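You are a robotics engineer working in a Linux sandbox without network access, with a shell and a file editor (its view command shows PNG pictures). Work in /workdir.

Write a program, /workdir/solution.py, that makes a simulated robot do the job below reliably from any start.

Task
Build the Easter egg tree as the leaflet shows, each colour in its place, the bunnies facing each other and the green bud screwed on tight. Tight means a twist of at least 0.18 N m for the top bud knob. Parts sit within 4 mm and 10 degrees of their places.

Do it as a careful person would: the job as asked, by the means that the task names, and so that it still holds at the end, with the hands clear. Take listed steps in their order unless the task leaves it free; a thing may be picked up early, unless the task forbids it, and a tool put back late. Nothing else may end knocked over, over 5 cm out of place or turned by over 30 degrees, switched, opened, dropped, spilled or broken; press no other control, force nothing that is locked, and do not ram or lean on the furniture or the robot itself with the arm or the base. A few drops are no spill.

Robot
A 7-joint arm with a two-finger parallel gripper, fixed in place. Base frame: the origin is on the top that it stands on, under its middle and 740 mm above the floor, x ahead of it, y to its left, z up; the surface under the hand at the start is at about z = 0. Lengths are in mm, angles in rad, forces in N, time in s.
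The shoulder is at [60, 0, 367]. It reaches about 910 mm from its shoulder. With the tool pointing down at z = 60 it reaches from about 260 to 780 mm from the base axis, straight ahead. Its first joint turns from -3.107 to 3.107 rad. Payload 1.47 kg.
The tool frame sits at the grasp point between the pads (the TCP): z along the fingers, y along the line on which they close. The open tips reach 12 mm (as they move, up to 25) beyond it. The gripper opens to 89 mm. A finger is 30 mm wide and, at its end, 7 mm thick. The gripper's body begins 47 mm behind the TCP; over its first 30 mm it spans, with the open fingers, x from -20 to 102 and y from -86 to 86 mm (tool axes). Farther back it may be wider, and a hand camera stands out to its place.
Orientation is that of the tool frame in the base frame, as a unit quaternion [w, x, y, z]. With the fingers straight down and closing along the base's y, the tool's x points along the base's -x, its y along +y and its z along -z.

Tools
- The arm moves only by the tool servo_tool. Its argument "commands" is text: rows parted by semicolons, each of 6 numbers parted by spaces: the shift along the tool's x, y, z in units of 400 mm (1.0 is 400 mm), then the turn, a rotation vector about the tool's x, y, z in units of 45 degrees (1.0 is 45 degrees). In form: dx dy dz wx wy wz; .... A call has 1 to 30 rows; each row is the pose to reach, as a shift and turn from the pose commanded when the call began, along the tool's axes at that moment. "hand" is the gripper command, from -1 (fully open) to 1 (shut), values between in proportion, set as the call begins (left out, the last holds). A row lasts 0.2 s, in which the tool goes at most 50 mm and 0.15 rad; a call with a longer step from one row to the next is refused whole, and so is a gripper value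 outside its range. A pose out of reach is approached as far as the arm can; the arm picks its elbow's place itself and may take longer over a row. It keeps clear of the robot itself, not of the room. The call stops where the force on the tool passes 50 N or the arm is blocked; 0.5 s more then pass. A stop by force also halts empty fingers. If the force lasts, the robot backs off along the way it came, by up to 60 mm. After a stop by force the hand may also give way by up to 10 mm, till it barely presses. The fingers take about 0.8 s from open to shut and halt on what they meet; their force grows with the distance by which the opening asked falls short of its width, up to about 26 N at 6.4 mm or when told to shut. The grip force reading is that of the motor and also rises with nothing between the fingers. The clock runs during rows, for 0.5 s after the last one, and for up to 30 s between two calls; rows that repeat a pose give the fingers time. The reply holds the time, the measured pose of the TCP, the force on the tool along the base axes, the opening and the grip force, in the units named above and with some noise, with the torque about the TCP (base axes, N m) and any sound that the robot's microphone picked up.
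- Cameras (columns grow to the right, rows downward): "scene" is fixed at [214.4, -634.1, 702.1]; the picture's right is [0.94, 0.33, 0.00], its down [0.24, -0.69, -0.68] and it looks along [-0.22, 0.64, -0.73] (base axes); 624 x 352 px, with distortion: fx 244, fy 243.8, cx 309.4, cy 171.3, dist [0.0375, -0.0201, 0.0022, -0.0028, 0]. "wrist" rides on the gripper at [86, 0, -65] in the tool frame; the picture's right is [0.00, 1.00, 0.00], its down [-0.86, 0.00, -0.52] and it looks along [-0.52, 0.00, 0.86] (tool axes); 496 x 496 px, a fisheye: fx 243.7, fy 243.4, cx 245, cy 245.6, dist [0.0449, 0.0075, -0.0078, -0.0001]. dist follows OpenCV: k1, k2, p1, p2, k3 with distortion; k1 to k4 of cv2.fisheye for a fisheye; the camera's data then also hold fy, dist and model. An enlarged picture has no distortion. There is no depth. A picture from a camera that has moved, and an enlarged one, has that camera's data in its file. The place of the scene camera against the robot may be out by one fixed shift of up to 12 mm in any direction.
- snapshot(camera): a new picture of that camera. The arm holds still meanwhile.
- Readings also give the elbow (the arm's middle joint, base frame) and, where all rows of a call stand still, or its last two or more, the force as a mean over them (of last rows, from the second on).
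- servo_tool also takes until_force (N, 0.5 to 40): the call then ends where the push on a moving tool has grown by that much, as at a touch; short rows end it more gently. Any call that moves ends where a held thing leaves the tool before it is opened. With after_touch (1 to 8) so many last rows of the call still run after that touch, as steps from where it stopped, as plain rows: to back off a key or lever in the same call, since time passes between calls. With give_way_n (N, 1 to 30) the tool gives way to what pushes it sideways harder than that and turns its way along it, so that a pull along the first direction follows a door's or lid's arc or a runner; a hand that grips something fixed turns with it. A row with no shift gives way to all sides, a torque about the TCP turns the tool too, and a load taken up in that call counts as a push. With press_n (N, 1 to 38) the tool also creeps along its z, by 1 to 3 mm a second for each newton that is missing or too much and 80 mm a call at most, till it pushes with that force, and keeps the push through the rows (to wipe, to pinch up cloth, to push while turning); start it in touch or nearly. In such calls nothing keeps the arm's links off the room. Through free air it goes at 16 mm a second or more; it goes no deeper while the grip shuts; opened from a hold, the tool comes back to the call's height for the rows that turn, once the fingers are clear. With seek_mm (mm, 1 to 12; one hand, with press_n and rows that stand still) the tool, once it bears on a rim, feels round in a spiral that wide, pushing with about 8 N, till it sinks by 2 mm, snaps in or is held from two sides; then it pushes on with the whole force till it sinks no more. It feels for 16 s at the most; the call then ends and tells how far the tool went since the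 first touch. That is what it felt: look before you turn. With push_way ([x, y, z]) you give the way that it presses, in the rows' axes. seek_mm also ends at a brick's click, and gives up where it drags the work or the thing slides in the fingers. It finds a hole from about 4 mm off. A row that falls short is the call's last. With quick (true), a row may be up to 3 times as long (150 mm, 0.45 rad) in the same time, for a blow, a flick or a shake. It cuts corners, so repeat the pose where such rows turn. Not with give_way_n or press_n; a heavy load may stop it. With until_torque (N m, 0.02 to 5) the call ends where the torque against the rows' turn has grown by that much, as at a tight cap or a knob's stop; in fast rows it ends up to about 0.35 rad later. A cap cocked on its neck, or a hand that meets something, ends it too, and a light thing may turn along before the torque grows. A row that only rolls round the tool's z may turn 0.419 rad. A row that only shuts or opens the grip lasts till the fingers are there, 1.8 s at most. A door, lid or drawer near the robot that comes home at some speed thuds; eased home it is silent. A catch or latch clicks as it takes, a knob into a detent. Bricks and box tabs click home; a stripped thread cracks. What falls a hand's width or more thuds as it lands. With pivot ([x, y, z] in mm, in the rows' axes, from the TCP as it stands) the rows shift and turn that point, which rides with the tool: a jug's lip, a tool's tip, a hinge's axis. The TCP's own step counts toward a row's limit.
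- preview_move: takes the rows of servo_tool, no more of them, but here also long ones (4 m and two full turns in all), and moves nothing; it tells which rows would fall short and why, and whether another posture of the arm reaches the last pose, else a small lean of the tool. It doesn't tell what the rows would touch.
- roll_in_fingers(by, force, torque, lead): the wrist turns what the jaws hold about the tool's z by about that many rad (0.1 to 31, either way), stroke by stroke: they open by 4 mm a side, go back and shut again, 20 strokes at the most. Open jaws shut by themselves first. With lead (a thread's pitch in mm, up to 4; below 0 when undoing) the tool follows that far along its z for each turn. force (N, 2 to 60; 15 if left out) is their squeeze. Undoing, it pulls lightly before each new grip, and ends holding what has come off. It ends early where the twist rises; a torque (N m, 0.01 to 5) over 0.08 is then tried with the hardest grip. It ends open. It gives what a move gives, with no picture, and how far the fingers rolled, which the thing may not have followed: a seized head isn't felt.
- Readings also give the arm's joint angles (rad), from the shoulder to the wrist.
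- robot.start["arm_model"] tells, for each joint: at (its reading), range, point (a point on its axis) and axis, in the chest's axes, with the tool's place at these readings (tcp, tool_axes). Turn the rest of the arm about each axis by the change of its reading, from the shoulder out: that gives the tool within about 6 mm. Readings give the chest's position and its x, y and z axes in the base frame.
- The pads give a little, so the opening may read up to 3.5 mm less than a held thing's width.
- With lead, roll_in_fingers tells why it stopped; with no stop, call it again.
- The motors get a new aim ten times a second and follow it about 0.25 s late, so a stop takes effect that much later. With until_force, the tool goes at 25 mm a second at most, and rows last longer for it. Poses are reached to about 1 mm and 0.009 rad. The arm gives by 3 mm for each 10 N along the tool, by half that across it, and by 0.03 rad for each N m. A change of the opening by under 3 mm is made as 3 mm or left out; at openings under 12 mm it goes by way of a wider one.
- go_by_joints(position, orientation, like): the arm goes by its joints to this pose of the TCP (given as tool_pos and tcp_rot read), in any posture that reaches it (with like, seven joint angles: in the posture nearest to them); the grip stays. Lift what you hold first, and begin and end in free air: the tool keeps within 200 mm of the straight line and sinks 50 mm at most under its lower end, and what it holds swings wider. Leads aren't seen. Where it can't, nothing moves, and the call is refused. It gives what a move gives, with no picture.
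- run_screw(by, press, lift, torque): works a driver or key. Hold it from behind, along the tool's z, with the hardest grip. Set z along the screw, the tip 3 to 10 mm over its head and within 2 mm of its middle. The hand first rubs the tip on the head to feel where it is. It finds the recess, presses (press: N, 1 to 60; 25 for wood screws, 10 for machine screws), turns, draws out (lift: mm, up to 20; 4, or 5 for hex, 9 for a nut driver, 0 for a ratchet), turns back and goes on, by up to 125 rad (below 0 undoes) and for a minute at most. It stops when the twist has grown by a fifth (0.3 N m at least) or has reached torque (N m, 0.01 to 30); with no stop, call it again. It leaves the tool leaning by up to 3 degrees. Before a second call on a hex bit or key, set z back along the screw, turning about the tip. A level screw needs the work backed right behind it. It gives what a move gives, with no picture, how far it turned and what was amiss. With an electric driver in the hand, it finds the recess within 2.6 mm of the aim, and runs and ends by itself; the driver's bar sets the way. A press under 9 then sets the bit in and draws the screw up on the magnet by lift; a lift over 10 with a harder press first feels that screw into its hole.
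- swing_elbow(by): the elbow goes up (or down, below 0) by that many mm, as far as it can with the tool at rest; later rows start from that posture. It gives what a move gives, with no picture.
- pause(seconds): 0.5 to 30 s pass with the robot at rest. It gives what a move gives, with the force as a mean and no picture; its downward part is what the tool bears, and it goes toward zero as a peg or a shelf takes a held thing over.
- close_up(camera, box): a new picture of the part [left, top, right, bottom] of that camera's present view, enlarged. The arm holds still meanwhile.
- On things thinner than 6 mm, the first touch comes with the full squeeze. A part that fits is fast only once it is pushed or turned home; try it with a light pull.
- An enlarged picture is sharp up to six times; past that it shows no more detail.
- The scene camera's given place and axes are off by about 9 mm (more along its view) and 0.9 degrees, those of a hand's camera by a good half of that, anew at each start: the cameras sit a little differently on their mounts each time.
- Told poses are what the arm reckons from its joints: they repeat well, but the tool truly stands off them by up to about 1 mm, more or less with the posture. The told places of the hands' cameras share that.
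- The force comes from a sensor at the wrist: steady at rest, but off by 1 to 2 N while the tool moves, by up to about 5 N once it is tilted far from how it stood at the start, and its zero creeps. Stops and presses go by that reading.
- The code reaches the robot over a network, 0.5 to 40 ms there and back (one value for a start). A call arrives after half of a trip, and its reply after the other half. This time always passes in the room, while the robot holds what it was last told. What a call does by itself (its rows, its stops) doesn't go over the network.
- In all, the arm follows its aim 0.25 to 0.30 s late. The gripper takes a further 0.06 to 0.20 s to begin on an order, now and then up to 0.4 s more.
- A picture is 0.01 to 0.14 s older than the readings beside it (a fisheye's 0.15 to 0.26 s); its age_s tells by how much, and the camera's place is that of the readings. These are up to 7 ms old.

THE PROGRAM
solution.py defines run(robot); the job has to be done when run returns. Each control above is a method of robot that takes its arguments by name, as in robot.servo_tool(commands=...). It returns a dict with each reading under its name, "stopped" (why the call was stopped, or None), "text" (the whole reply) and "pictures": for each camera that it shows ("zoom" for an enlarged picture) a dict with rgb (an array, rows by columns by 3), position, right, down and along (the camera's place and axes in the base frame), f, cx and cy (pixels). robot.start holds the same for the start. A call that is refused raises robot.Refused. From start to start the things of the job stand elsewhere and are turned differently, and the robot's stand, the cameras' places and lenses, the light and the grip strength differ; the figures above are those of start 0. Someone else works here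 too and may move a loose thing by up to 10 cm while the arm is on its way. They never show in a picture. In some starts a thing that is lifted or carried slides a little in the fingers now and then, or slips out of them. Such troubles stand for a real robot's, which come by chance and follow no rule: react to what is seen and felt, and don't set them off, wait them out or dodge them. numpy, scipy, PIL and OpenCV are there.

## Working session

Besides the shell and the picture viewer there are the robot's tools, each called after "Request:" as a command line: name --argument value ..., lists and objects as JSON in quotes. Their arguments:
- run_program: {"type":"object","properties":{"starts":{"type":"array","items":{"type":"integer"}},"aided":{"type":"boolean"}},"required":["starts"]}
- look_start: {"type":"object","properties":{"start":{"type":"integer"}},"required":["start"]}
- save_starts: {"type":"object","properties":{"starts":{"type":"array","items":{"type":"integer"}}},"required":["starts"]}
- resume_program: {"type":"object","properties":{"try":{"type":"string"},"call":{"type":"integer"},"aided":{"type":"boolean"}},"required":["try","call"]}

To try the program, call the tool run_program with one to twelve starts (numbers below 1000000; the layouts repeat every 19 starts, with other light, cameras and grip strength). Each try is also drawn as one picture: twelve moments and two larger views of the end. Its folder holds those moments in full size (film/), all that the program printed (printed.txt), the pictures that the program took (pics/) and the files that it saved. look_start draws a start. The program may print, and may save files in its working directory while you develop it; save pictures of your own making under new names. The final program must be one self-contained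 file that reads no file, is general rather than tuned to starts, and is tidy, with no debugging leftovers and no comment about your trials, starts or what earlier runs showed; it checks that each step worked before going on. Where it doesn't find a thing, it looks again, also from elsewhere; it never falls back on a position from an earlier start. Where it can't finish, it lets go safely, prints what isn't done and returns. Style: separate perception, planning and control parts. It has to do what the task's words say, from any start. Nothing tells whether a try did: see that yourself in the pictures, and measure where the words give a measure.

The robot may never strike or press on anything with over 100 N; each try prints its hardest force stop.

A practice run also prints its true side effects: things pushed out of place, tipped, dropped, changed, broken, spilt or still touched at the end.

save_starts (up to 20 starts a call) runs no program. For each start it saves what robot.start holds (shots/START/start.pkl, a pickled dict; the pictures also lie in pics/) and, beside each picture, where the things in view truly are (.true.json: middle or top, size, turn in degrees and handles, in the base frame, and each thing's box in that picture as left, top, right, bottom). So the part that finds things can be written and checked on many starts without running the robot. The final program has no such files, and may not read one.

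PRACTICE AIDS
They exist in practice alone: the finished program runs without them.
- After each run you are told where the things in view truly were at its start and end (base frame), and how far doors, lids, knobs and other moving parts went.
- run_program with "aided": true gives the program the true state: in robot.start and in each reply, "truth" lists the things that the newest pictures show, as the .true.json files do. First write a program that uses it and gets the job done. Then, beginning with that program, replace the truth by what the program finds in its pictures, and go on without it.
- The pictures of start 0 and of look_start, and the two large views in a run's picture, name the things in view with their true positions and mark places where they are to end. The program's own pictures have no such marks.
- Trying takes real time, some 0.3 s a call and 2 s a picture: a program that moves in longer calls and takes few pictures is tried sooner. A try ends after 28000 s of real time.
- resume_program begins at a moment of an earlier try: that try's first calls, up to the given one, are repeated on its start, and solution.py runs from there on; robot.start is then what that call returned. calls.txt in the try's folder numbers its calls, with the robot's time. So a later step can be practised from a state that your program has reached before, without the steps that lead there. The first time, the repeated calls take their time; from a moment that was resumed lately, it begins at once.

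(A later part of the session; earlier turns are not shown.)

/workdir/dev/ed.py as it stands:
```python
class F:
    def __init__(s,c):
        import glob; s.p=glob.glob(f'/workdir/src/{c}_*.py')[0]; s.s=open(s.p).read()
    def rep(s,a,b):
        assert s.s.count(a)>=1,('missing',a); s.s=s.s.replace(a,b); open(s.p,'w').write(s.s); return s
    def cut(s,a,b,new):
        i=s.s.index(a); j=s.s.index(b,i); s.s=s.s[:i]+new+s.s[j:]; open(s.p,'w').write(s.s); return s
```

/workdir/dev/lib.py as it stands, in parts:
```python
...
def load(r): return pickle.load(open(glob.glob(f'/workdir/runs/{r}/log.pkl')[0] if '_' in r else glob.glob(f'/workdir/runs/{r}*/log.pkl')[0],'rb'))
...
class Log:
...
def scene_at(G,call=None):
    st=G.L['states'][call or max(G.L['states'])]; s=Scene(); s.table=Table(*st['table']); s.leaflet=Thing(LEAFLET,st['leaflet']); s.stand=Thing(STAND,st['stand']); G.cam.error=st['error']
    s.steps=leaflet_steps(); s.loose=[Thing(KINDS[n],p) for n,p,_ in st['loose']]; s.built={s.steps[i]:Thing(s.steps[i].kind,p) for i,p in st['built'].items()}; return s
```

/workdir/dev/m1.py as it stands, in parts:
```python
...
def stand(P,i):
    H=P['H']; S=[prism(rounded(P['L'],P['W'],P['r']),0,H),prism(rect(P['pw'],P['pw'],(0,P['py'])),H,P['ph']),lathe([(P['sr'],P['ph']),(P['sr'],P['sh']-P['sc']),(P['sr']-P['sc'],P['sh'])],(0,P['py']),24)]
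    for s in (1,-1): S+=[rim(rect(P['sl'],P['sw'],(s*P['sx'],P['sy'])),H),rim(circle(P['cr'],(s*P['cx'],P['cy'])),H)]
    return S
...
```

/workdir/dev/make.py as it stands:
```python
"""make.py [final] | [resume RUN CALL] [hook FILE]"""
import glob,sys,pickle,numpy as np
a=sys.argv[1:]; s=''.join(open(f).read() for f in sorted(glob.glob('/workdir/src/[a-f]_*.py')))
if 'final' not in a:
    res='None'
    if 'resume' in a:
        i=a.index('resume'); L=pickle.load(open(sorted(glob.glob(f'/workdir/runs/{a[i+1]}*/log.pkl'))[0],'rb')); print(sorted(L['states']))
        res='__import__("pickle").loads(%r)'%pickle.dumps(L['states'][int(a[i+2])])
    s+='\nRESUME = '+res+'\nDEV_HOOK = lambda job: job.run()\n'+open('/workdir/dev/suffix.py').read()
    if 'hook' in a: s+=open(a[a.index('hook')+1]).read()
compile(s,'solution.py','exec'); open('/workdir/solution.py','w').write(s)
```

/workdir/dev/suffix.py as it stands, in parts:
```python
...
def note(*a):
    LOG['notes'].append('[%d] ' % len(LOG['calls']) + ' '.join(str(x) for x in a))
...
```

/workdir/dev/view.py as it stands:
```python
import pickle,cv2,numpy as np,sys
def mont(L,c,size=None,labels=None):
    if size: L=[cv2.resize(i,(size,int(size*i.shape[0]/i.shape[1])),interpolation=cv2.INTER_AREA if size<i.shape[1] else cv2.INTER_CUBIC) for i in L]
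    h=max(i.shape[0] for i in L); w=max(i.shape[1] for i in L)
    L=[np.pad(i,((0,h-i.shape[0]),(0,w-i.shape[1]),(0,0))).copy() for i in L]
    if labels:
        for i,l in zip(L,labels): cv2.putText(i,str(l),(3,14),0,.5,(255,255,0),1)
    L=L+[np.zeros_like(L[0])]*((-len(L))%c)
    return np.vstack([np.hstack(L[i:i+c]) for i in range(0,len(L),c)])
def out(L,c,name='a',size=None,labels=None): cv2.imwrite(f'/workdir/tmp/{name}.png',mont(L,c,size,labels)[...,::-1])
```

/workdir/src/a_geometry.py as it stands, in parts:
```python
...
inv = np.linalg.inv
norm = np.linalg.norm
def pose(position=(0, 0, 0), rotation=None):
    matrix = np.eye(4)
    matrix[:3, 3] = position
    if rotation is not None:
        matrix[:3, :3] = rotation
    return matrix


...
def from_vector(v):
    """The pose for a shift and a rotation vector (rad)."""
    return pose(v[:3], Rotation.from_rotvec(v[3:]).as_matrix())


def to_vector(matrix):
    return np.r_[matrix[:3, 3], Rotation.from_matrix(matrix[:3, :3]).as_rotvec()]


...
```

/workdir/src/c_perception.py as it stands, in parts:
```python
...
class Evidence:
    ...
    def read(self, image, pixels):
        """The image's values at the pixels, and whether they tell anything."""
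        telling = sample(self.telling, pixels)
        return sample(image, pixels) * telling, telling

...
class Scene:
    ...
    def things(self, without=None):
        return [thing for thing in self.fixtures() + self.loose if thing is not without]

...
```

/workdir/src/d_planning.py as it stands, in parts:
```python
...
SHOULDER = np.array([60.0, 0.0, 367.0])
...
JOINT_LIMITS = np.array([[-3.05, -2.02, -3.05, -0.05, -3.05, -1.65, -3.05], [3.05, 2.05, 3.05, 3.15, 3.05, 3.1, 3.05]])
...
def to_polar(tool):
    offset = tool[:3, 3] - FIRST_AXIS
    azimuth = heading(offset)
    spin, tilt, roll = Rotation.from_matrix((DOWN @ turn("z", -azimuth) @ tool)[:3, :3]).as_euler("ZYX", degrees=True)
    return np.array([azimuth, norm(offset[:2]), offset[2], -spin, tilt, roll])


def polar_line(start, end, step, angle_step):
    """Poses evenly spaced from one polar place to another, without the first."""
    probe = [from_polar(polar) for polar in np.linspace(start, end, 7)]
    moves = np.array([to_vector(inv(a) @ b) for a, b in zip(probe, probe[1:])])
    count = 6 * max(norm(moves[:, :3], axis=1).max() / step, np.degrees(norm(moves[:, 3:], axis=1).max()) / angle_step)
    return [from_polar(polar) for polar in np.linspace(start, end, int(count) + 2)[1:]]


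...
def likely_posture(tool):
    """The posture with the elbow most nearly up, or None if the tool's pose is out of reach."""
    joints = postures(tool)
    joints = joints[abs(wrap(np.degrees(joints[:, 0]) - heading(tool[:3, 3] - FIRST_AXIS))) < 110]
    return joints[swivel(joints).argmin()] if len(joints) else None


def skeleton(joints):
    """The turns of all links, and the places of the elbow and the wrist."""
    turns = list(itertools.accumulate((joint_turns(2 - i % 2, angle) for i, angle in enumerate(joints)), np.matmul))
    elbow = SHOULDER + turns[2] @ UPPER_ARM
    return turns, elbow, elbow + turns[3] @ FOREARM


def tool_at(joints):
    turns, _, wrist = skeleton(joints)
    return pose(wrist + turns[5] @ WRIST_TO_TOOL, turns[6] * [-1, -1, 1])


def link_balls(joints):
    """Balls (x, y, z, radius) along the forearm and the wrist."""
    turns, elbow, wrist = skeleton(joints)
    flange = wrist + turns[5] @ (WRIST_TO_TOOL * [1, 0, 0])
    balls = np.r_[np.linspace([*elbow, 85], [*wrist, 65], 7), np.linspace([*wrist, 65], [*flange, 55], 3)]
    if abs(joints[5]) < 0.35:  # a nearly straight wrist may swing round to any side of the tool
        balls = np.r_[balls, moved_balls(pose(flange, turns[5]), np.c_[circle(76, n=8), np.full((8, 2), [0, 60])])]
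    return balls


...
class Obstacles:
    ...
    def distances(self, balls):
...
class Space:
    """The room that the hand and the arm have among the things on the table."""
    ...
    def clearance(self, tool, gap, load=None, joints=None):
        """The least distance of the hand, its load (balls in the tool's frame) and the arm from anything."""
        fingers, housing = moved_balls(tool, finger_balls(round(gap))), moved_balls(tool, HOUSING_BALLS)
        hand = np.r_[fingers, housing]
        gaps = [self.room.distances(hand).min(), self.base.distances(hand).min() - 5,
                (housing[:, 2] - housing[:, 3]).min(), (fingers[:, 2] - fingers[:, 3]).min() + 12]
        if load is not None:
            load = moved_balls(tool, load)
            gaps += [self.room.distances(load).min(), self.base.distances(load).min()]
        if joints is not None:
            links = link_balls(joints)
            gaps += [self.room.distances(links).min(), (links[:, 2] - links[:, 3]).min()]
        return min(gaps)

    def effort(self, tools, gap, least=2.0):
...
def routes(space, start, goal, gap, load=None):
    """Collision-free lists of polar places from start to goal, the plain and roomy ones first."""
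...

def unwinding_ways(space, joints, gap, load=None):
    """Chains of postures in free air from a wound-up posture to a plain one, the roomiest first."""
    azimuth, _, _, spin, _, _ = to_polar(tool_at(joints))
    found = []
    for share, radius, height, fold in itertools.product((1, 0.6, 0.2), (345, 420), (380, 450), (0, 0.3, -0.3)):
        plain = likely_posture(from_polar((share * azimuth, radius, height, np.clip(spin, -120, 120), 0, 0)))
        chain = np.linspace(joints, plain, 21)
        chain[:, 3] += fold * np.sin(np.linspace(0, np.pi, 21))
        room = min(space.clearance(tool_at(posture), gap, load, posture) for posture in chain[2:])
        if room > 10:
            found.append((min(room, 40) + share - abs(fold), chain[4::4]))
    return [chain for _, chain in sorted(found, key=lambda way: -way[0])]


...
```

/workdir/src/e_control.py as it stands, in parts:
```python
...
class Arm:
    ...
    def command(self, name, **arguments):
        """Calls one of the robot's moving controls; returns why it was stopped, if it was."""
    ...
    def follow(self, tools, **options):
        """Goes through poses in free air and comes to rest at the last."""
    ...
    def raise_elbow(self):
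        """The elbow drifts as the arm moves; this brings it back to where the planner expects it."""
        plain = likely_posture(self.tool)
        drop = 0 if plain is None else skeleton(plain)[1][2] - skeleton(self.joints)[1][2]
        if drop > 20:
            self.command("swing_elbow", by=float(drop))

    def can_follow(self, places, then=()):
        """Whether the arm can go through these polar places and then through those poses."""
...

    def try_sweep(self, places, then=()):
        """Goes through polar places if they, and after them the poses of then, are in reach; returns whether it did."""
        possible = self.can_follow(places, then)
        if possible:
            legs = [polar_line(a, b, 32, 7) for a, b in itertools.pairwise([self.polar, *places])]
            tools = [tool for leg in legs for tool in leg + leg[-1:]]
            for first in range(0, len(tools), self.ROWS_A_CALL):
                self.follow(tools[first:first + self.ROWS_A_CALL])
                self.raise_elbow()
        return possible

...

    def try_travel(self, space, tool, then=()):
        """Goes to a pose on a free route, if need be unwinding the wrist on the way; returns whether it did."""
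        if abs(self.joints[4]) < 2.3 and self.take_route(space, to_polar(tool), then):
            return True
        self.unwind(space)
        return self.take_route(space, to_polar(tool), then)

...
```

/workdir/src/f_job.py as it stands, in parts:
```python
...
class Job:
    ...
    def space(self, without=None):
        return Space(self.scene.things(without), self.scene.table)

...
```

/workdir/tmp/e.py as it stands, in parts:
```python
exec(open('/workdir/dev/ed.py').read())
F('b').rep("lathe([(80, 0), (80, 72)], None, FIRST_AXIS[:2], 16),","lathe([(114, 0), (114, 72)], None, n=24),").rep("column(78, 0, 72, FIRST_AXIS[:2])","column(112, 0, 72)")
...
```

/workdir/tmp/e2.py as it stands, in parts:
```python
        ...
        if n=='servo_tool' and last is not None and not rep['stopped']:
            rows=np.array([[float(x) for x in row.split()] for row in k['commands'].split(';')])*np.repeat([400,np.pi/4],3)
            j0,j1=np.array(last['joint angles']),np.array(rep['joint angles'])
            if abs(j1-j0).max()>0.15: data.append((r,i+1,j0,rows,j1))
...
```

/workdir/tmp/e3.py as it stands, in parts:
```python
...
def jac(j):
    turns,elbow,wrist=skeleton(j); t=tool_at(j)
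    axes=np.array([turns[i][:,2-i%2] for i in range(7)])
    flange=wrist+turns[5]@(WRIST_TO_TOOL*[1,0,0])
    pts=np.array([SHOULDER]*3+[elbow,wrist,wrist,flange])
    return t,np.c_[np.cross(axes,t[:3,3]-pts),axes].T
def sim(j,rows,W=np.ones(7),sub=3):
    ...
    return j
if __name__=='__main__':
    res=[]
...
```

```bash
cd /workdir; cat > tmp/e4.py <<'E'
exec(open('/workdir/tmp/e3.py').read().replace("__name__=='__main__'","0"))
G=Log('046'); s=scene_at(G,101); print(s.stand.pose[:3,3], scene_at(G).stand.pose[:3,3]); sp=Space(s.things(None),s.table)
n,k,rep,t=G.calls[148]; rows=np.array([[float(x) for x in row.split()] for row in k['commands'].split(';')])*np.repeat([400,np.pi/4],3)
j0=np.array(G.calls[145][2]['joint angles'])
for m in range(8,20):
    j=sim(j0,rows[:m]); lk=likely_posture(tool_at(j)); print(m,to_polar(tool_at(j)).round(), j, skeleton(j)[2], sp.room.distances(link_balls(j)).min().round(), sp.room.distances(link_balls(lk)).min().round())
print(rep['joint angles'])
# worst predictions
for r,i,j0,rows,j1 in data:
    p=sim(j0,rows,sub=1); e=norm(skeleton(p)[2]-skeleton(j1)[2])
    if e>30: print(r,i,len(rows),round(e),j0,p,j1)
E
python3 tmp/e4.py | cut -c1-200 | head -70
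```

```text
[278.12 194.61  -0.59] [278.15 194.09  -0.8 ]
8 [ 71. 494. 111. -11.  39.  -0.] [ 2.22  0.89 -1.06  2.53 -0.6  -0.73  1.2 ] [193.91 277.73 284.53] 60.0 60.0
9 [ 68. 493. 110.  -8.  46.  -0.] [ 2.2   1.05 -1.05  2.56 -0.42 -0.93  1.15] [204.18 251.19 260.67] 60.0 60.0
10 [ 65. 492. 110.  -5.  52.  -0.] [ 2.16  1.19 -1.01  2.57 -0.25 -1.11  1.12] [216.28 226.78 235.58] 30.0 60.0
11 [ 63. 491. 110.  -3.  59.   0.] [ 2.09  1.31 -0.96  2.56 -0.08 -1.28  1.11] [230.02 204.3  209.51] 1.0 60.0
12 [ 60. 490. 110.  -0.  65.   0.] [ 2.02  1.43 -0.9   2.52  0.08 -1.42  1.1 ] [245.1  183.63 182.63] -23.0 43.0
13 [ 60. 491. 110.  -0.  65.   0.] [ 2.02  1.43 -0.9   2.52  0.08 -1.42  1.1 ] [245.29 184.12 182.64] -23.0 43.0
14 [ 60. 491.  88.  -0.  65.   0.] [ 2.    1.48 -0.85  2.48  0.14 -1.42  1.1 ] [245.04 184.02 161.  ] -23.0 40.0
15 [ 60. 491.  67.  -0.  65.   0.] [ 1.99  1.53 -0.81  2.43  0.19 -1.41  1.09] [244.74 184.02 139.26] -23.0 21.0
16 [ 60. 491.  46.  -0.  65.   0.] [ 1.97  1.58 -0.77  2.37  0.24 -1.41  1.08] [244.33 184.   117.39] -23.0 1.0
17 [ 60. 491.  46.  -0.  65.   0.] [ 1.97  1.58 -0.77  2.37  0.24 -1.41  1.08] [244.37 184.1  117.42] -23.0 1.0
18 [ 60. 491.  46.  -0.  65.   0.] [ 1.97  1.58 -0.77  2.37  0.24 -1.41  1.08] [244.37 184.1  117.42] -23.0 1.0
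19 [ 60. 491.  46.  -0.  65.   0.] [ 1.97  1.58 -0.77  2.37  0.24 -1.41  1.08] [244.37 184.1  117.42] -23.0 1.0
[2.002, 1.398, -0.909, 2.529, 0.075, -1.421, 1.063]
036 67 8 82 [-0.07 -1.57  0.31  3.06  0.77  1.35 -1.01] [-0.22 -2.01  0.41  3.18  0.69  1.51 -0.53] [ 1.02 -2.02 -0.45  3.16 -0.77  1.58  0.61]
036 876 11 43 [ 0.23 -0.28  0.03  2.51  0.1   1.12  0.32] [ 0.36 -1.91 -0.02  3.22 -0.03  1.29  0.02] [ 1.   -2.01 -0.42  3.16 -0.74  1.55  0.59]
037_start3 66 22 32 [-2.07 -0.41  0.49  2.3  -0.35  1.33  1.88] [-1.09 -1.53 -0.53  3.24 -0.47  0.68 -0.1 ] [-0.7  -1.82 -0.93  3.16 -1.17  1.08  0.33]
037_start3 91 11 51 [-0.47 -1.1   0.32  2.87  0.21  1.32  1.04] [-0.21 -1.24  1.5   2.47  0.31  1.57  1.83] [-0.1  -0.35  1.46  2.48 -0.25  1.55  2.54]
037_start3 1040 11 54 [-0.46 -1.1   0.3   2.87  0.2   1.32  1.05] [-0.21 -1.23  1.5   2.47  0.3   1.57  1.84] [-0.06 -0.33  1.41  2.48 -0.26  1.55  2.55]
037_start5 66 15 41 [-0.3  -1.21  0.19  2.96 -0.23  1.    0.88] [ 0.54 -1.92 -0.06  3.23 -0.1   1.3   0.08] [ 1.14 -2.02 -0.44  3.16 -0.77  1.57  0.62]
037_start5 96 11 44 [-0.19 -0.85  0.41  2.76  0.24  1.17  1.1 ] [-0.1  -1.05  1.55  2.42  0.17  1.42  1.91] [-0.15 -0.3   1.66  2.4  -0.37  1.5   2.51]
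037_start5 265 19 63 [-0.4  -0.49  0.43  3.07  0.24  0.36  0.37] [-0.39 -0.45  1.15  3.15  0.66  0.43  1.72] [ 0.52 -0.31 -0.36  3.14 -0.76  0.47  2.57]
037_start5 352 22 38 [-2.06 -0.41  0.48  2.3  -0.35  1.33  1.88] [-0.99 -0.93 -0.49  2.7  -0.23  0.81 -0.32] [-1.56 -0.81  0.    2.69  0.39  0.84 -0.8 ]
037_start5 434 22 57 [-0.91 -0.95 -0.26  2.87  0.16  0.58 -0.59] [-2.58 -1.02  1.09  2.49  0.04  1.06  1.34] [-1.16 -0.38 -0.04  2.42 -0.83  1.46  2.11]
037_start5 592 17 31 [ 0.48 -0.5   0.73  2.2   0.76  1.69 -2.27] [ 0.32 -1.16  1.03  2.4   1.03  1.47 -0.82] [ 0.92 -0.6   0.74  2.48  0.49  1.   -0.39]
037_start5 732 22 56 [-0.89 -0.96 -0.28  2.88  0.14  0.57 -0.58] [-2.58 -1.01  1.08  2.49  0.02  1.06  1.35] [-1.17 -0.38 -0.04  2.42 -0.83  1.46  2.11]
037_start7 80 11 68 [ 1.55 -0.25 -2.05  2.29  0.51  1.47 -2.49] [ 2.31  1.27 -2.14  2.5   1.    1.7  -2.28] [ 0.79 -0.53 -0.19  2.61 -0.02  1.04 -1.36]
037_start7 378 22 54 [-0.89 -0.96 -0.28  2.87  0.12  0.57 -0.56] [-2.57 -0.99  1.08  2.49  0.    1.06  1.37] [-1.14 -0.37 -0.07  2.41 -0.84  1.46  2.1 ]
037_start7 572 17 32 [ 0.53 -0.48  0.7   2.2   0.74  1.68 -2.25] [ 0.35 -1.13  1.03  2.41  1.01  1.44 -0.8 ] [ 0.96 -0.58  0.7   2.48  0.47  0.99 -0.38]
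037_start7 845 14 139 [-0.72  0.6   0.22  2.05 -2.58  0.19  2.51] [ 1.8   0.31 -2.43  2.12 -2.79 -0.75  2.89] [ 0.16 -0.74 -0.53  2.62 -0.69  0.73  0.6 ]
037_start7 920 22 38 [-2.06 -0.39  0.48  2.29 -0.36  1.33  1.89] [-0.99 -0.93 -0.49  2.7  -0.23  0.81 -0.32] [-1.58 -0.81  0.01  2.69  0.41  0.85 -0.82]
039 229 22 33 [-2.33 -0.3   2.3   2.59  2.05  0.22 -1.95] [-2.44 -0.38  1.42  2.24  3.04 -0.71 -1.99] [-2.23 -0.11  1.4   2.28  2.62 -0.79 -1.54]
039 428 22 30 [-1.98 -0.37  0.41  2.29 -0.39  1.35  1.92] [-0.99 -0.94 -0.48  2.71 -0.28  0.8  -0.21] [-0.55 -1.21 -0.76  2.66 -0.8   1.04  0.19]
039 544 22 36 [-2.1  -0.41  0.51  2.3  -0.34  1.32  1.87] [-1.01 -0.92 -0.47  2.7  -0.2   0.81 -0.34] [-1.57 -0.81  0.    2.69  0.4   0.85 -0.81]
039 882 22 35 [-2.04 -0.39  0.47  2.29 -0.36  1.34  1.9 ] [-1.02 -0.93 -0.46  2.71 -0.25  0.79 -0.24] [-1.56 -0.83  0.    2.71  0.36  0.81 -0.71]
040 461 22 137 [-0.85  0.27  0.59  2.86  0.07 -0.36 -0.35] [-2.17 -0.86  0.98  2.62  0.3   0.86  0.96] [-1.25  0.04  0.3   2.14  2.51 -1.01 -1.29]
040 535 22 82 [-0.37 -0.36 -0.69  2.16 -0.33  1.28  1.7 ] [-0.99  0.15  0.62  2.54 -3.01  0.09  2.87] [ 1.23 -0.55 -1.83  2.68 -2.29  0.34  1.72]
040 834 22 37 [-2.04 -0.39  0.46  2.3  -0.36  1.34  1.89] [-0.98 -0.93 -0.5   2.7  -0.24  0.81 -0.31] [-1.56 -0.81 -0.    2.69  0.39  0.84 -0.81]
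040 995 22 37 [-2.03 -0.39  0.46  2.3  -0.37  1.34  1.9 ] [-1.01 -0.94 -0.47  2.71 -0.26  0.79 -0.24] [-1.57 -0.83  0.01  2.71  0.37  0.82 -0.72]
040 1265 20 86 [-0.19 -0.48 -0.64  2.25 -0.38  1.32  1.73] [ 0.71 -0.66 -2.09  2.69 -3.73  0.4   2.6 ] [ 0.37 -1.16 -2.13  2.62 -3.05  0.24  1.39]
040 1405 22 53 [-0.14 -0.47 -0.69  2.23 -0.39  1.32  1.74] [ 0.48 -1.21 -2.05  2.42 -3.66 -0.09  1.94] [ 0.47 -1.25 -2.18  2.38 -3.08 -0.1   1.21]
040 1415 13 39 [ 0.46 -1.34 -2.22  2.33 -3.07 -0.13  1.15] [ 0.53 -1.49 -2.3   2.22 -3.13 -0.09  1.12] [ 0.49 -1.53 -2.38  2.25 -2.72 -0.07  0.61]
040 1421 13 773 [ 0.45 -1.4  -2.33  2.34 -2.67 -0.09  0.63] [ 45.83   7.54   9.52   4.65 -12.38   0.1   50.28] [-0.41 -0.21 -0.76  2.1  -2.78 -0.89  2.03]
040 1487 17 33 [ 0.44 -0.52  0.76  2.19  0.77  1.71 -2.27] [ 0.3  -1.19  1.03  2.4   1.05  1.51 -0.83] [ 0.88 -0.61  0.76  2.48  0.52  1.02 -0.43]
040 1548 19 106 [-0.99 -0.39 -0.57  2.19 -0.11  1.43  0.61] [-0.73 -1.28 -2.15  2.78 -0.88  0.49 -1.43] [-1.85  0.29 -0.35  2.72  1.4   1.08 -2.97]
041 193 16 75 [-0.22 -0.76 -0.15  2.95  0.14  0.86 -1.28] [ 0.4  -0.28 -0.67  3.22  0.29  0.16 -1.89] [ 0.69 -0.9  -1.72  3.1  -1.47  0.74 -0.87]
042 82 11 46 [ 2.69 -0.3  -2.46  2.14  0.62  1.45 -2.45] [ 3.07  0.62 -2.06  2.35  0.67  1.21 -1.95] [ 1.72 -0.3  -0.53  2.39 -0.08  1.   -1.34]
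042 123 22 125 [ 2.12 -0.38 -2.25  2.67 -0.65  0.79  0.22] [ 2.84 -0.44 -3.11  2.87  3.14  1.43 -3.16] [ 1.79 -1.6  -2.43  2.7  -0.47 -1.65 -1.23]
042 157 17 66 [ 0.5  -0.32  0.56  2.16  0.18  1.26 -0.06] [ 0.04 -1.57  2.11  2.02  0.35  1.02  1.94] [ 2.15  0.89 -0.08  1.96 -0.96  1.37  2.85]
042 360 16 39 [ 1.61 -0.09 -0.07  2.95  0.19 -0.16 -0.14] [ 3.22 -0.38 -1.75  2.5  -0.51  0.62 -1.08] [ 2.06  0.07 -0.53  2.52  0.22  0.57 -1.62]
042 655 22 78 [ 0.28  0.05 -0.68  2.77 -0.64 -0.14  0.52] [ 2.47 -0.66 -2.54  1.74 -3.51 -0.85  1.99] [ 0.4   0.82 -0.99  1.81 -2.24 -1.04  0.93]
042 825 16 39 [ 1.67 -0.09 -0.14  2.95  0.2  -0.16 -0.15] [ 3.24 -0.35 -1.77  2.51 -0.46  0.61 -1.12] [ 2.14  0.07 -0.61  2.53  0.23  0.56 -1.62]
042 979 16 39 [ 1.43 -0.09  0.    2.95 -0.16 -0.15  0.11] [ 3.22 -0.37 -1.75  2.51 -0.48  0.62 -1.1 ] [ 2.06  0.06 -0.54  2.52  0.22  0.57 -1.62]
042 1145 16 57 [ 2.37  0.12 -0.89  2.73 -1.07 -0.21  0.9 ] [-0.89 -0.2   2.64  2.4   0.34  0.58 -1.72] [ 0.46  0.55  1.23  2.37 -0.7   0.7  -0.97]
043 82 11 48 [ 2.67 -0.31 -2.43  2.13  0.6   1.44 -2.44] [ 3.05  0.63 -2.05  2.35  0.68  1.22 -1.96] [ 1.7  -0.3  -0.52  2.4  -0.07  1.   -1.34]
043 117 22 141 [ 2.04 -0.41 -2.19  2.67 -0.71  0.81  0.26] [ 8.18 -0.64 -8.76  2.85  2.89  1.36 -3.59] [ 1.79 -1.61 -2.43  2.7  -0.46 -1.65 -1.23]
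043 346 22 77 [-0.07  0.04 -0.48  2.75 -0.97 -0.12  0.78] [ 0.83  0.37 -1.13  2.36  0.66  0.72 -1.94] [ 1.49 -0.65 -1.81  2.35 -0.81  0.79 -0.88]
043 1006 16 34 [ 0.74 -0.17  0.24  2.98 -1.09 -0.19  0.81] [ 2.53 -0.16 -1.23  2.66 -0.13  0.53 -1.36] [ 2.77 -0.56 -1.52  2.61 -0.76  0.71 -0.89]
043 1028 22 64 [-0.07  0.04 -0.48  2.75 -1.01 -0.12  0.82] [ 0.54  0.23 -0.84  2.38  0.44  0.64 -1.78] [ 1.51 -0.6  -1.84  2.35 -0.74  0.76 -0.93]
043 1267 20 57 [ 0.08 -0.36 -0.29  2.29  0.42  1.36 -1.95] [-0.15 -1.22  1.29  2.15  0.66  1.33  1.08] [ 0.23 -0.29  1.27  2.19 -0.28  1.14  1.85]
043 1337 22 127 [-0.01  0.05 -0.53  2.76 -0.85 -0.13  0.69] [ 0.14  0.67 -0.7   1.79 -2.49 -0.92  1.13] [ 1.49 -0.73 -1.78  2.32 -0.9   0.85 -0.82]
044 207 22 69 [-0.04  0.04 -0.52  2.74 -1.06 -0.12  0.87] [ 0.63  0.26 -0.93  2.37  0.5   0.66 -1.83] [ 1.51 -0.64 -1.82  2.34 -0.79  0.79 -0.89]
044 609 22 151 [ 0.37  0.03 -0.86  2.8  -0.61 -0.14  0.48] [ 2.2  -0.74 -2.24  1.8  -3.76 -0.9   2.22] [ 1.46 -0.83 -1.74  2.32 -0.98  0.93 -0.77]
045 8 22 31 [ 1.77 -0.15 -0.57  2.   -0.15  1.44 -0.33] [-0.65  0.95  0.46  2.78  0.22 -1.52 -0.31] [-0.17  0.84  0.03  2.8   0.2  -1.44  0.09]
045 94 18 45 [ 0.45 -0.44 -0.61  2.3   0.3   1.31 -1.83] [ 1.99 -0.18 -0.37  2.96  1.2  -0.21 -0.93] [ 1.35 -0.12  0.28  2.82  1.81 -0.11 -1.5 ]
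046 82 11 68 [ 1.84 -0.19 -2.08  2.32  0.52  1.51 -2.55] [ 2.64  1.33 -2.18  2.54  1.    1.75 -2.3 ] [ 1.04 -0.59 -0.13  2.65  0.01  1.05 -1.36]
046 183 16 199 [ 1.3   0.29  0.59  3.08  0.56 -1.03 -0.06] [ 1.5   1.23  0.25  2.34  0.34 -1.61 -0.09] [ 1.39  0.64  0.48  3.02  0.52 -1.5  -0.03]
046 196 22 76 [ 0.6  -0.38  0.87  2.24  0.32  1.18 -0.04] [-0.59 -0.87  1.54  3.04  0.41  0.34  1.33] [ 0.25 -0.3   0.25  2.95 -1.2   0.72  2.4 ]
046 228 16 92 [ 0.17  0.28 -0.66  2.71  0.11  0.65 -0.35] [-8.16 -1.97  2.83  2.76 -8.58  1.52  4.78] [-0.12  1.02 -0.74  2.82  2.64  1.87 -2.81]
046 324 22 35 [ 1.69 -1.13 -1.02  3.16 -0.95  1.06 -0.86] [ 1.26 -0.98 -0.51  3.24 -0.65  0.86  1.24] [ 1.86 -1.78 -1.32  3.15 -1.41  1.79  1.7 ]
```

```bash
cd /workdir; cat > tmp/e5.py <<'E'
exec(open('/workdir/tmp/e3.py').read().replace("__name__=='__main__'","0"))
def sim(j,rows,damp,scale,sub,clamp):
    j=j.copy(); t0=tool_at(j); prev=np.zeros(6)
    for row in rows:
        aim=t0@from_vector(row)
        for s in range(sub):
            t,J=jac(j); e=np.r_[aim[:3,3]-t[:3,3],Rotation.from_matrix(aim[:3,:3]@t[:3,:3].T).as_rotvec()]
            J[:3]/=scale; e[:3]/=scale
            d=J.T@np.linalg.solve(J@J.T+damp*np.eye(6),e)
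            j+=d*min(1,0.15/(abs(d).max()+1e-9))
            if clamp: j=j.clip(*JOINT_LIMITS)
    return j
D=[d for d in data if abs(d[4]-d[2]).max()>0.8][::2]; print(len(D))
for damp,scale,sub,clamp in [(1e-4,300,3,0),(1e-4,300,3,1),(1e-3,300,3,1),(1e-2,300,3,1),(1e-3,300,6,1),(3e-3,1000,4,1)]:
    t=time.time(); e=np.array([norm(skeleton(sim(j0,rows,damp,scale,sub,clamp))[2]-skeleton(j1)[2]) for r,i,j0,rows,j1 in D])
    print(damp,scale,sub,clamp,np.percentile(e,[50,75,90,95,98,100]),(time.time()-t)/len(D))
E
python3 tmp/e5.py
```

```text
415
0.0001 300 3 0 [  1.61   2.76  17.07  29.76  56.37 122.4 ] 0.014262397605252553
0.0001 300 3 1 [  1.62   2.78  15.8   28.5   62.   122.34] 0.014023166679474244
0.001 300 3 1 [  1.64   2.79  16.56  29.76  68.38 136.54] 0.013812342609267636
0.01 300 3 1 [  1.69   3.07  17.73  30.76  86.65 139.74] 0.013740171869117093
0.001 300 6 1 [  1.63   2.78  15.8   29.76  69.42 137.19] 0.027384894727224326
0.003 1000 4 1 [  1.66   3.14  17.49  30.77  86.4  141.36] 0.01790493884718562
```

```bash
cd /workdir; cat > tmp/p1.py <<'E'
exec(open('/workdir/dev/ed.py').read())
f=F('d')
f.rep('''def link_balls(joints):
''','''def tracked(joints, tools):
    """The postures in which the arm follows these poses: it moves its joints as little as it can."""
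    for aim in tools:
        for _ in range(3):
            (turns, elbow, wrist), tool = skeleton(joints), tool_at(joints)
            axes = np.array([frame[:, 2 - i % 2] for i, frame in enumerate(turns)])
            pivots = np.array([SHOULDER, SHOULDER, SHOULDER, elbow, wrist, wrist, tool[:3, 3]])
            rates = np.c_[np.cross(axes, tool[:3, 3] - pivots) / 300, axes]
            miss = np.r_[(aim - tool)[:3, 3] / 300, to_vector(aim @ inv(tool))[3:]]
            step = rates @ np.linalg.solve(rates.T @ rates + 1e-4 * np.eye(6), miss)
            joints = (joints + step / max(1, abs(step).max() / 0.15)).clip(*JOINT_LIMITS)
        yield joints


def link_balls(joints):
''')
f.rep('''        if joints is not None:
            links = link_balls(joints)
            gaps += [self.room.distances(links).min(), (links[:, 2] - links[:, 3]).min()]
        return min(gaps)
''','''        return min(gaps + ([] if joints is None else [self.arm_clearance(joints)]))

    def arm_clearance(self, joints):
        links = link_balls(joints)
        return min(self.room.distances(links).min(), (links[:, 2] - links[:, 3]).min())

    def free_run(self, joints, tools):
        """How many of these poses the arm can follow from its posture before its links stray too near to something."""
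        floor = min(self.arm_clearance(joints) - 1, 8)
        for count, (posture, tool) in enumerate(zip(tracked(joints, tools), tools)):
            room = self.arm_clearance(posture)
            if room < floor:
                plain = likely_posture(tool)
                if plain is None or room < min(self.arm_clearance(plain) - 6, 8):
                    return count
        return len(tools)
''')
f.rep('''def unwinding_ways(''','''def hubs(polar):
    """Polar places high above the table, those near this one first."""
    azimuth, radius, _, spin, tilt, _ = polar
    near = [(azimuth, np.clip(radius, 345, 400), 380, spin, np.clip(tilt, -10, 31), 0),
            (azimuth, 400, 340, np.clip(spin, -120, 120), 0, 0), (azimuth, 450, 330, spin, tilt, 0)]
    inward = [(share * azimuth, reach, 380, spin / 2, tilt / 2, 0) for share in (0.7, 0.4, 0.1) for reach in (400, 330)]
    return np.array(near + inward)


def unwinding_ways(''')
f=F('e')
f.cut('    def try_sweep(self, places','    def try_travel(','''    def sweep(self, places, space=None, then=()):
        """Goes through polar places; returns whether it got there, in a posture from which the poses of then are safe."""
        legs = [polar_line(a, b, 32, 7) for a, b in itertools.pairwise([self.polar, *places])]
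        tools = [tool for leg in legs for tool in leg + leg[-1:]]
        while tools:
            part = tools[:self.ROWS_A_CALL]
            count = space.free_run(self.joints, part) if space else len(part)
            if count < len(part):  # stop early, so that the elbow can be put right first
                count -= count // 3
            if not count:
                return False
            self.follow(tools[:count])
            self.raise_elbow()
            del tools[:count]
        ahead = [tool for last in then for tool in polar_line(self.polar, to_polar(last), 15, 7)]
        return not space or space.free_run(self.joints, ahead) == len(ahead)

    def try_sweep(self, places):
        """Goes through polar places, without regard to the room, if they are in reach; returns whether it did."""
        return self.can_follow(places) and self.sweep(places)

    def take_route(self, space, goal, then=()):
        """Goes to a polar place on a free route; returns whether it got there."""
        options = itertools.islice(routes(space, self.polar, goal, self.gap, self.load), 6)
        places = next((places for places in options if self.can_follow(places, then)), None)
        return places is not None and self.sweep(places, space, then)

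    def unwind(self, space):
        """Rises into free air and, if the arm has wound itself up, takes it by its joints to a plain posture."""
        if not any(self.take_route(space, hub) for hub in hubs(self.polar)) and self.tool[2, 3] < 280:
            return
        for attempt in range(4):
            if abs(self.joints[[2, 4]]).max() < 1.3:
                return
            with contextlib.suppress(Trouble):
                for chain in unwinding_ways(space, self.joints, self.gap, self.load)[attempt:attempt + 1]:
                    for joints in chain:
                        tool = tool_at(joints)
                        x, y, z, w = Rotation.from_matrix(tool[:3, :3]).as_quat()
                        self.command("go_by_joints", position=tool[:3, 3].tolist(), orientation=[w, x, y, z], like=joints.tolist())

''')
E
python3 tmp/p1.py; sed -n 1,60p src/a_geometry.py; sed -n 70,140p dev/suffix.py
```

```text
"""Builds the Easter egg tree with one arm and the camera on its hand.

Sections: geometry, the kit, perception, planning, control, and the job itself.
Lengths are in mm and angles in degrees unless a name says otherwise; poses are 4 x 4 matrices.
"""
import contextlib
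import functools
import itertools
from dataclasses import dataclass, field

import cv2
import numpy as np
from scipy.spatial.transform import Rotation

# ======================================================================================
# Geometry
# ======================================================================================

inv = np.linalg.inv
norm = np.linalg.norm


def pose(position=(0, 0, 0), rotation=None):
    matrix = np.eye(4)
    matrix[:3, 3] = position
    if rotation is not None:
        matrix[:3, :3] = rotation
    return matrix


def shift(x=0.0, y=0.0, z=0.0):
    return pose((x, y, z))


def turn(axis, angle):
    i, j = {"x": (1, 2), "y": (2, 0), "z": (0, 1)}[axis]
    matrix = np.eye(4)
    matrix[i, i] = matrix[j, j] = np.cos(np.radians(angle))
    matrix[j, i] = np.sin(np.radians(angle))
    matrix[i, j] = -matrix[j, i]
    return matrix


def from_vector(v):
    """The pose for a shift and a rotation vector (rad)."""
    return pose(v[:3], Rotation.from_rotvec(v[3:]).as_matrix())


def to_vector(matrix):
    return np.r_[matrix[:3, 3], Rotation.from_matrix(matrix[:3, :3]).as_rotvec()]


def apply(matrix, points):
    return np.asarray(points, float) @ matrix[:3, :3].T + matrix[:3, 3]


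def unit(v):
    return v / (norm(v, axis=-1, keepdims=True) + 1e-12)


_wrap(Job, 'work')
_wrap(Job, 'inspect')
_wrap(Job, 'put_down', lambda j, r, g: (note('PUT DOWN', j.scene.loose[-1].kind.name), _keep(j)))
_wrap(Arm, 'feel', lambda a, r, way, steps, force, **k: note('feel', force, r, a.tool[:3, 3], a.force, '!' * (force > 5)))
_wrap(Arm, 'twist', lambda a, r: note('twist %.3f' % r, 'grip', max(c[2].get('grip_force', 0) for c in LOG['calls'][-5:])))
_wrap(Job, 'insert', lambda j, r, s: note('home', (inv(j.scene.seat(s)) @ j.arm.tool @ j.arm.held.pose)[:3, 3], ''))
_wrap(Arm, 'command', lambda a, r, name, **k: name != 'servo_tool' and note(name, r, a.told, LOG['calls'][-1][2].get('fingers rolled', ''), '' if name != 'roll_in_fingers' else '.'))
_track_held = Scene.track_held
def _track(self, held, views, play):
    first = held.pose; r = _track_held(self, held, views, play); d = _vec(held.pose @ inv(first)); m = norm(apply(held.pose, held.kind.centre) - apply(first, held.kind.centre))
    if m > 1.2 or norm(d[3:]) > 3 or r < 0.7: note('SLID', held.kind.name, '%.1f mm %.1f deg s%.2f' % (m, norm(d[3:]), r))
    return r
Scene.track_held = _track
_wrap(Scene, 'track_branch', lambda s, r, step, v: note('branch', step.kind.name, _vec(inv(s.seat(step)) @ s.built[step].pose), 's%.2f' % r, '!' * bool(r < 0.7)))
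_wrap(Scene, 'doubts', lambda s, r, v: r and note('DOUBTS', [x.kind.name for x in r]))
_wrap(Job, 'unwind' if 0 else 'free_hand')
if RESUME:
    _look = Job.look_round
    def _first(j): restore(j, RESUME); _keep(j); Job.look_round = _look
    Job.look_round = _first
def run(robot):
    t0 = time.time(); job = None
    try:
        job = Job(Recorder(robot)); DEV_HOOK(job)
    except Exception as e:
        note('EXC', traceback.format_exc()[-700:] if not isinstance(e, Trouble) else e); print(LOG['notes'][-1])
    try: _keep(job)
    except Exception: pass
    print('%d calls %d pics %.0fs (robot %.0fs)' % (len(LOG['calls']), len(LOG['pics']), time.time() - t0, sum(c[3] for c in LOG['calls'])))
    pickle.dump(LOG, open('log.pkl', 'wb')); open('notes.txt', 'w').write('\n'.join(LOG['notes']) + '\n')
```

```bash
cd /workdir; cat >> dev/suffix.py <<'E'
_free_run = Space.free_run
def _fr(self, joints, tools):
    r = _free_run(self, joints, tools)
    if r < len(tools): note('CUT', r, 'of', len(tools), joints, '!')
    return r
Space.free_run = _fr
E
cat > tmp/e6.py <<'E'
exec(open('/workdir/dev/lib.py').read())
data=pickle.load(open('tmp/moves.pkl','rb')); Gs={}; n=0; t=time.time()
for r,i,j0,rows,j1 in data:
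    if r not in Gs: Gs[r]=Log(r)
    G=Gs[r]; ks=[k for k in G.L['states'] if k<i]
    if not ks: continue
    s=scene_at(G,max(ks)); sp=Space(s.things(None),s.table); t0=tool_at(j0); tools=[t0@from_vector(x) for x in rows]; n+=1
    c=sp.free_run(j0,tools)
    if c<len(tools): print(r,i,c,len(tools),round(sp.arm_clearance(j0)),round(min(sp.arm_clearance(p) for p in tracked(j0,tools))),round(sp.arm_clearance(j1)),j0,j1)
print(n,time.time()-t)
E
python3 tmp/e6.py
```

```text
042 682 6 11 60 -14 -14 [-1.21  0.07  0.11  2.51 -3.   -0.56  1.53] [-1.13  0.05  0.09  1.83 -3.06 -1.25  1.68]
043 724 8 22 44 4 15 [ 0.04  0.05 -0.62  2.72 -1.15 -0.14  0.95] [ 0.07  0.62 -0.58  1.8  -2.59 -0.88  1.21]
043 1267 16 20 60 4 60 [ 0.08 -0.36 -0.29  2.29  0.42  1.36 -1.95] [ 0.23 -0.29  1.27  2.19 -0.28  1.14  1.85]
044 609 9 22 38 -2 27 [ 0.37  0.03 -0.86  2.8  -0.61 -0.14  0.48] [ 1.46 -0.83 -1.74  2.32 -0.98  0.93 -0.77]
1978 29.03584122657776
```

```bash
cd /workdir; python3 dev/make.py; cat dev/n
```

```text
#!/bin/bash
# short notes of runs: only flagged lines
for f in /workdir/runs/$1*/notes.txt; do echo "== $f" | sed 's#/workdir/runs/##;s#/notes.txt##'; grep -v ' $\|plan none\|heard: thud\| confirm ' $f | cut -c1-170; done
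```

Request:
run_program --starts '[9,10,11,5]'

```text
start 9: the program ran to its end; ended at 2164 s after 1826 calls; force stops 0; side effects: none; picture: runs/047_start9/film.png
truly, at the start (base frame, mm): tree stand middle [278.0, 195.0, 97.0], turned -123.0 degrees; short trunk sleeve middle [41.0, 406.0, 11.0], turned -108.0 degrees; long branch middle [408.0, 503.0, 12.0], turned 91.0 degrees; painted egg middle [361.0, -100.0, 21.0], turned 77.0 degrees; painted egg middle [140.0, -261.0, 21.0], turned 96.0 degrees; painted egg middle [424.0, -118.0, 21.0], turned 109.0 degrees; painted egg middle [176.0, -170.0, 21.0], turned 64.0 degrees; long trunk sleeve middle [81.0, 499.0, 25.0], turned 128.0 degrees; medium branch middle [265.0, 525.0, 12.0], turned 6.0 degrees; painted egg middle [201.0, -17.0, 21.0], turned -26.0 degrees; painted egg middle [419.0, -220.0, 21.0], turned -99.0 degrees; long trunk sleeve middle [160.0, 391.0, 25.0], turned -84.0 degrees; short branch middle [221.0, 653.0, 12.0], turned 112.0 degrees; painted egg middle [252.0, -143.0, 21.0], turned 66.0 degrees; painted egg middle [416.0, -24.0, 21.0], turned -94.0 degrees; wooden bunny middle [294.0, -45.0, 38.0], turned -108.0 degrees
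truly, at the end (base frame, mm): tree stand middle [278.0, 195.0, 97.0], turned -123.0 degrees; short trunk sleeve middle [26.0, 397.0, 11.0], turned 49.0 degrees; long branch middle [408.0, 503.0, 12.0], turned 91.0 degrees; painted egg middle [361.0, -100.0, 21.0], turned 77.0 degrees; painted egg middle [140.0, -261.0, 21.0], turned 96.0 degrees; painted egg middle [424.0, -118.0, 21.0], turned 109.0 degrees; painted egg middle [176.0, -170.0, 21.0], turned 64.0 degrees; long trunk sleeve middle [81.0, 499.0, 25.0], turned 128.0 degrees; medium branch middle [265.0, 525.0, 12.0], turned 6.0 degrees; painted egg middle [201.0, -17.0, 21.0], turned -26.0 degrees; painted egg middle [419.0, -220.0, 21.0], turned -99.0 degrees; long trunk sleeve middle [160.0, 391.0, 25.0], turned -84.0 degrees; short branch middle [221.0, 653.0, 12.0], turned 112.0 degrees; painted egg middle [252.0, -143.0, 21.0], turned 66.0 degrees; painted egg middle [416.0, -24.0, 21.0], turned -94.0 degrees; wooden bunny middle [299.0, 289.0, 53.0], turned -122.0 degrees
Setback: there is no way to bring the short sleeve to its place.
Setback: there is no way to bring the short sleeve to its place.
Setback: there is no way to bring the short sleeve to its place.
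Setback: there is no way to bring the short sleeve to its place.
Setback: there is no way to bring the short sleeve to its place.
Setback: there is no way to bring the short sleeve to its place.
Setback: there is no way to bring the short sleeve to its place.
Setback: there is no way to bring the short sleeve to its place.
Not done: short sleeve, long branch, pink egg, pink egg, blue egg, blue egg, long sleeve, medium branch, yellow egg, yellow egg, long sleeve, short branch, bud, purple egg, purple egg, tightening the bud
1826 calls 548 pics 1046s (robot 704s)

start 10: the program ran to its end; ended at 2233 s after 1930 calls; force stops 0; side effects: none; picture: runs/047_start10/film.png
truly, at the start (base frame, mm): tree stand middle [241.0, -106.0, 97.0], turned -89.0 degrees; short trunk sleeve middle [126.0, 325.0, 11.0], turned -20.0 degrees; long branch middle [314.0, 80.0, 12.0], turned 171.0 degrees; painted egg middle [561.0, -301.0, 21.0], turned -107.0 degrees; painted egg middle [602.0, -204.0, 21.0], turned -43.0 degrees; painted egg middle [420.0, -527.0, 21.0], turned 59.0 degrees; painted egg middle [191.0, -575.0, 21.0], turned 17.0 degrees; long trunk sleeve middle [81.0, 393.0, 25.0], turned 131.0 degrees; medium branch middle [347.0, 203.0, 12.0], turned 35.0 degrees; painted egg middle [192.0, -491.0, 21.0], turned -93.0 degrees; painted egg middle [383.0, -113.0, 21.0], turned 148.0 degrees; long trunk sleeve middle [385.0, 398.0, 25.0], turned 162.0 degrees; short branch middle [258.0, 335.0, 12.0], turned -13.0 degrees; painted egg middle [326.0, -355.0, 21.0], turned -156.0 degrees; painted egg middle [82.0, -373.0, 21.0], turned 140.0 degrees; wooden bunny middle [368.0, -279.0, 38.0], turned -72.0 degrees
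truly, at the end (base frame, mm): tree stand middle [241.0, -106.0, 97.0], turned -89.0 degrees; short trunk sleeve middle [126.0, 325.0, 11.0], turned -20.0 degrees; long branch middle [314.0, 80.0, 12.0], turned 171.0 degrees; painted egg middle [561.0, -301.0, 21.0], turned -107.0 degrees; painted egg middle [602.0, -204.0, 21.0], turned -43.0 degrees; painted egg middle [420.0, -527.0, 21.0], turned 59.0 degrees; painted egg middle [191.0, -575.0, 21.0], turned 17.0 degrees; long trunk sleeve middle [81.0, 393.0, 25.0], turned 131.0 degrees; medium branch middle [347.0, 203.0, 12.0], turned 35.0 degrees; painted egg middle [192.0, -491.0, 21.0], turned -93.0 degrees; painted egg middle [383.0, -113.0, 21.0], turned 148.0 degrees; long trunk sleeve middle [385.0, 398.0, 25.0], turned 162.0 degrees; short branch middle [258.0, 335.0, 12.0], turned -13.0 degrees; painted egg middle [326.0, -355.0, 21.0], turned -156.0 degrees; painted egg middle [82.0, -373.0, 21.0], turned 140.0 degrees; wooden bunny middle [477.0, -197.0, 38.0], turned -83.0 degrees
Setback: there is no way to bring the white bunny to its place.
Setback: there is no way to bring the white bunny to its place.
Setback: there is no way to bring the white bunny to its place.
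Setback: there is no way to bring the white bunny to its place.
Setback: there is no way to bring the white bunny to its place.
Setback: there is no way to bring the white bunny to its place.
Setback: there is no way to bring the white bunny to its place.
Setback: there is no way to bring the white bunny to its place.
Not done: white bunny, brown bunny, short sleeve, long branch, pink egg, pink egg, blue egg, blue egg, long sleeve, medium branch, yellow egg, yellow egg, long sleeve, short branch, bud, purple egg, purple egg, tightening the bud
1930 calls 617 pics 1159s (robot 755s)

start 11: the program ran to its end; ended at 1431 s after 916 calls; force stops 0; side effects: none; picture: runs/047_start11/film.png
truly, at the start (base frame, mm): tree stand middle [292.0, 107.0, 97.0], turned -89.0 degrees; short trunk sleeve middle [438.0, 482.0, 11.0], turned -40.0 degrees; long branch middle [216.0, 293.0, 12.0], turned -6.0 degrees; painted egg middle [334.0, -211.0, 21.0], turned -9.0 degrees; painted egg middle [595.0, 21.0, 21.0], turned 67.0 degrees; painted egg middle [402.0, 115.0, 21.0], turned -42.0 degrees; painted egg middle [405.0, -334.0, 21.0], turned 105.0 degrees; long trunk sleeve middle [421.0, 345.0, 25.0], turned 148.0 degrees; medium branch middle [266.0, 643.0, 12.0], turned 179.0 degrees; painted egg middle [221.0, -228.0, 21.0], turned -119.0 degrees; painted egg middle [105.0, -274.0, 21.0], turned 11.0 degrees; long trunk sleeve middle [73.0, 512.0, 25.0], turned -15.0 degrees; short branch middle [239.0, 439.0, 12.0], turned 110.0 degrees; painted egg middle [136.0, -379.0, 21.0], turned -164.0 degrees; painted egg middle [460.0, -232.0, 21.0], turned -103.0 degrees; wooden bunny middle [415.0, -108.0, 38.0], turned -69.0 degrees
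truly, at the end (base frame, mm): tree stand middle [292.0, 107.0, 97.0], turned -89.0 degrees; short trunk sleeve middle [312.0, 108.0, 34.0], turned 111.0 degrees; long branch middle [312.0, 108.0, 56.0], turned -89.0 degrees; painted egg middle [311.0, 168.0, 78.0], turned 98.0 degrees; painted egg middle [314.0, 48.0, 78.0], turned 84.0 degrees; painted egg middle [315.0, 0.0, 78.0], turned -116.0 degrees; painted egg middle [310.0, 216.0, 78.0], turned -119.0 degrees; long trunk sleeve middle [312.0, 108.0, 144.0], turned 104.0 degrees; medium branch middle [312.0, 108.0, 118.0], turned -179.0 degrees; painted egg middle [242.0, 107.0, 139.0], turned 48.0 degrees; painted egg middle [382.0, 110.0, 139.0], turned 133.0 degrees; long trunk sleeve middle [313.0, 108.0, 82.0], turned -73.0 degrees; short branch middle [312.0, 108.0, 180.0], turned 91.0 degrees; painted egg middle [314.0, 52.0, 201.0], turned 137.0 degrees; painted egg middle [312.0, 164.0, 201.0], turned 17.0 degrees; wooden bunny middle [256.0, 197.0, 53.0], turned -89.0 degrees
The tree is built and the bud is tight.
916 calls 263 pics 722s (robot 554s)

start 5: the program ran to its end; ended at 1543 s after 1026 calls; force stops 0; side effects: none; picture: runs/047_start5/film.png
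truly, at the start (base frame, mm): tree stand middle [281.0, 113.0, 97.0], turned -96.0 degrees; short trunk sleeve middle [45.0, 449.0, 11.0], turned -121.0 degrees; long branch middle [429.0, 286.0, 12.0], turned 93.0 degrees; painted egg middle [446.0, -30.0, 21.0], turned 77.0 degrees; painted egg middle [379.0, -213.0, 21.0], turned -159.0 degrees; painted egg middle [181.0, -208.0, 21.0], turned -162.0 degrees; painted egg middle [571.0, -14.0, 21.0], turned -22.0 degrees; long trunk sleeve middle [37.0, 232.0, 25.0], turned -177.0 degrees; medium branch middle [299.0, 400.0, 12.0], turned -4.0 degrees; painted egg middle [354.0, -296.0, 21.0], turned -69.0 degrees; painted egg middle [336.0, -131.0, 21.0], turned 88.0 degrees; long trunk sleeve middle [417.0, 480.0, 25.0], turned -29.0 degrees; short branch middle [258.0, 329.0, 12.0], turned -13.0 degrees; painted egg middle [227.0, -76.0, 21.0], turned 129.0 degrees; painted egg middle [514.0, -216.0, 21.0], turned -19.0 degrees; wooden bunny middle [383.0, -4.0, 38.0], turned -102.0 degrees
truly, at the end (base frame, mm): tree stand middle [281.0, 113.0, 97.0], turned -96.0 degrees; short trunk sleeve middle [301.0, 110.0, 34.0], turned 176.0 degrees; long branch middle [301.0, 111.0, 56.0], turned 84.0 degrees; painted egg middle [308.0, 170.0, 78.0], turned 165.0 degrees; painted egg middle [295.0, 51.0, 78.0], turned 117.0 degrees; painted egg middle [289.0, 3.0, 78.0], turned 175.0 degrees; painted egg middle [314.0, 218.0, 78.0], turned 122.0 degrees; long trunk sleeve middle [302.0, 111.0, 144.0], turned 176.0 degrees; medium branch middle [301.0, 111.0, 118.0], turned -7.0 degrees; painted egg middle [232.0, 119.0, 139.0], turned 113.0 degrees; painted egg middle [370.0, 102.0, 139.0], turned 86.0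 degrees; long trunk sleeve middle [301.0, 110.0, 82.0], turned -65.0 degrees; short branch middle [301.0, 111.0, 180.0], turned 83.0 degrees; painted egg middle [294.0, 55.0, 201.0], turned 78.0 degrees; painted egg middle [309.0, 166.0, 201.0], turned 79.0 degrees; wooden bunny middle [257.0, 206.0, 53.0], turned -96.0 degrees
Setback: a move fell short.
The tree is built and the bud is tight.
1026 calls 296 pics 829s (robot 626s)
```

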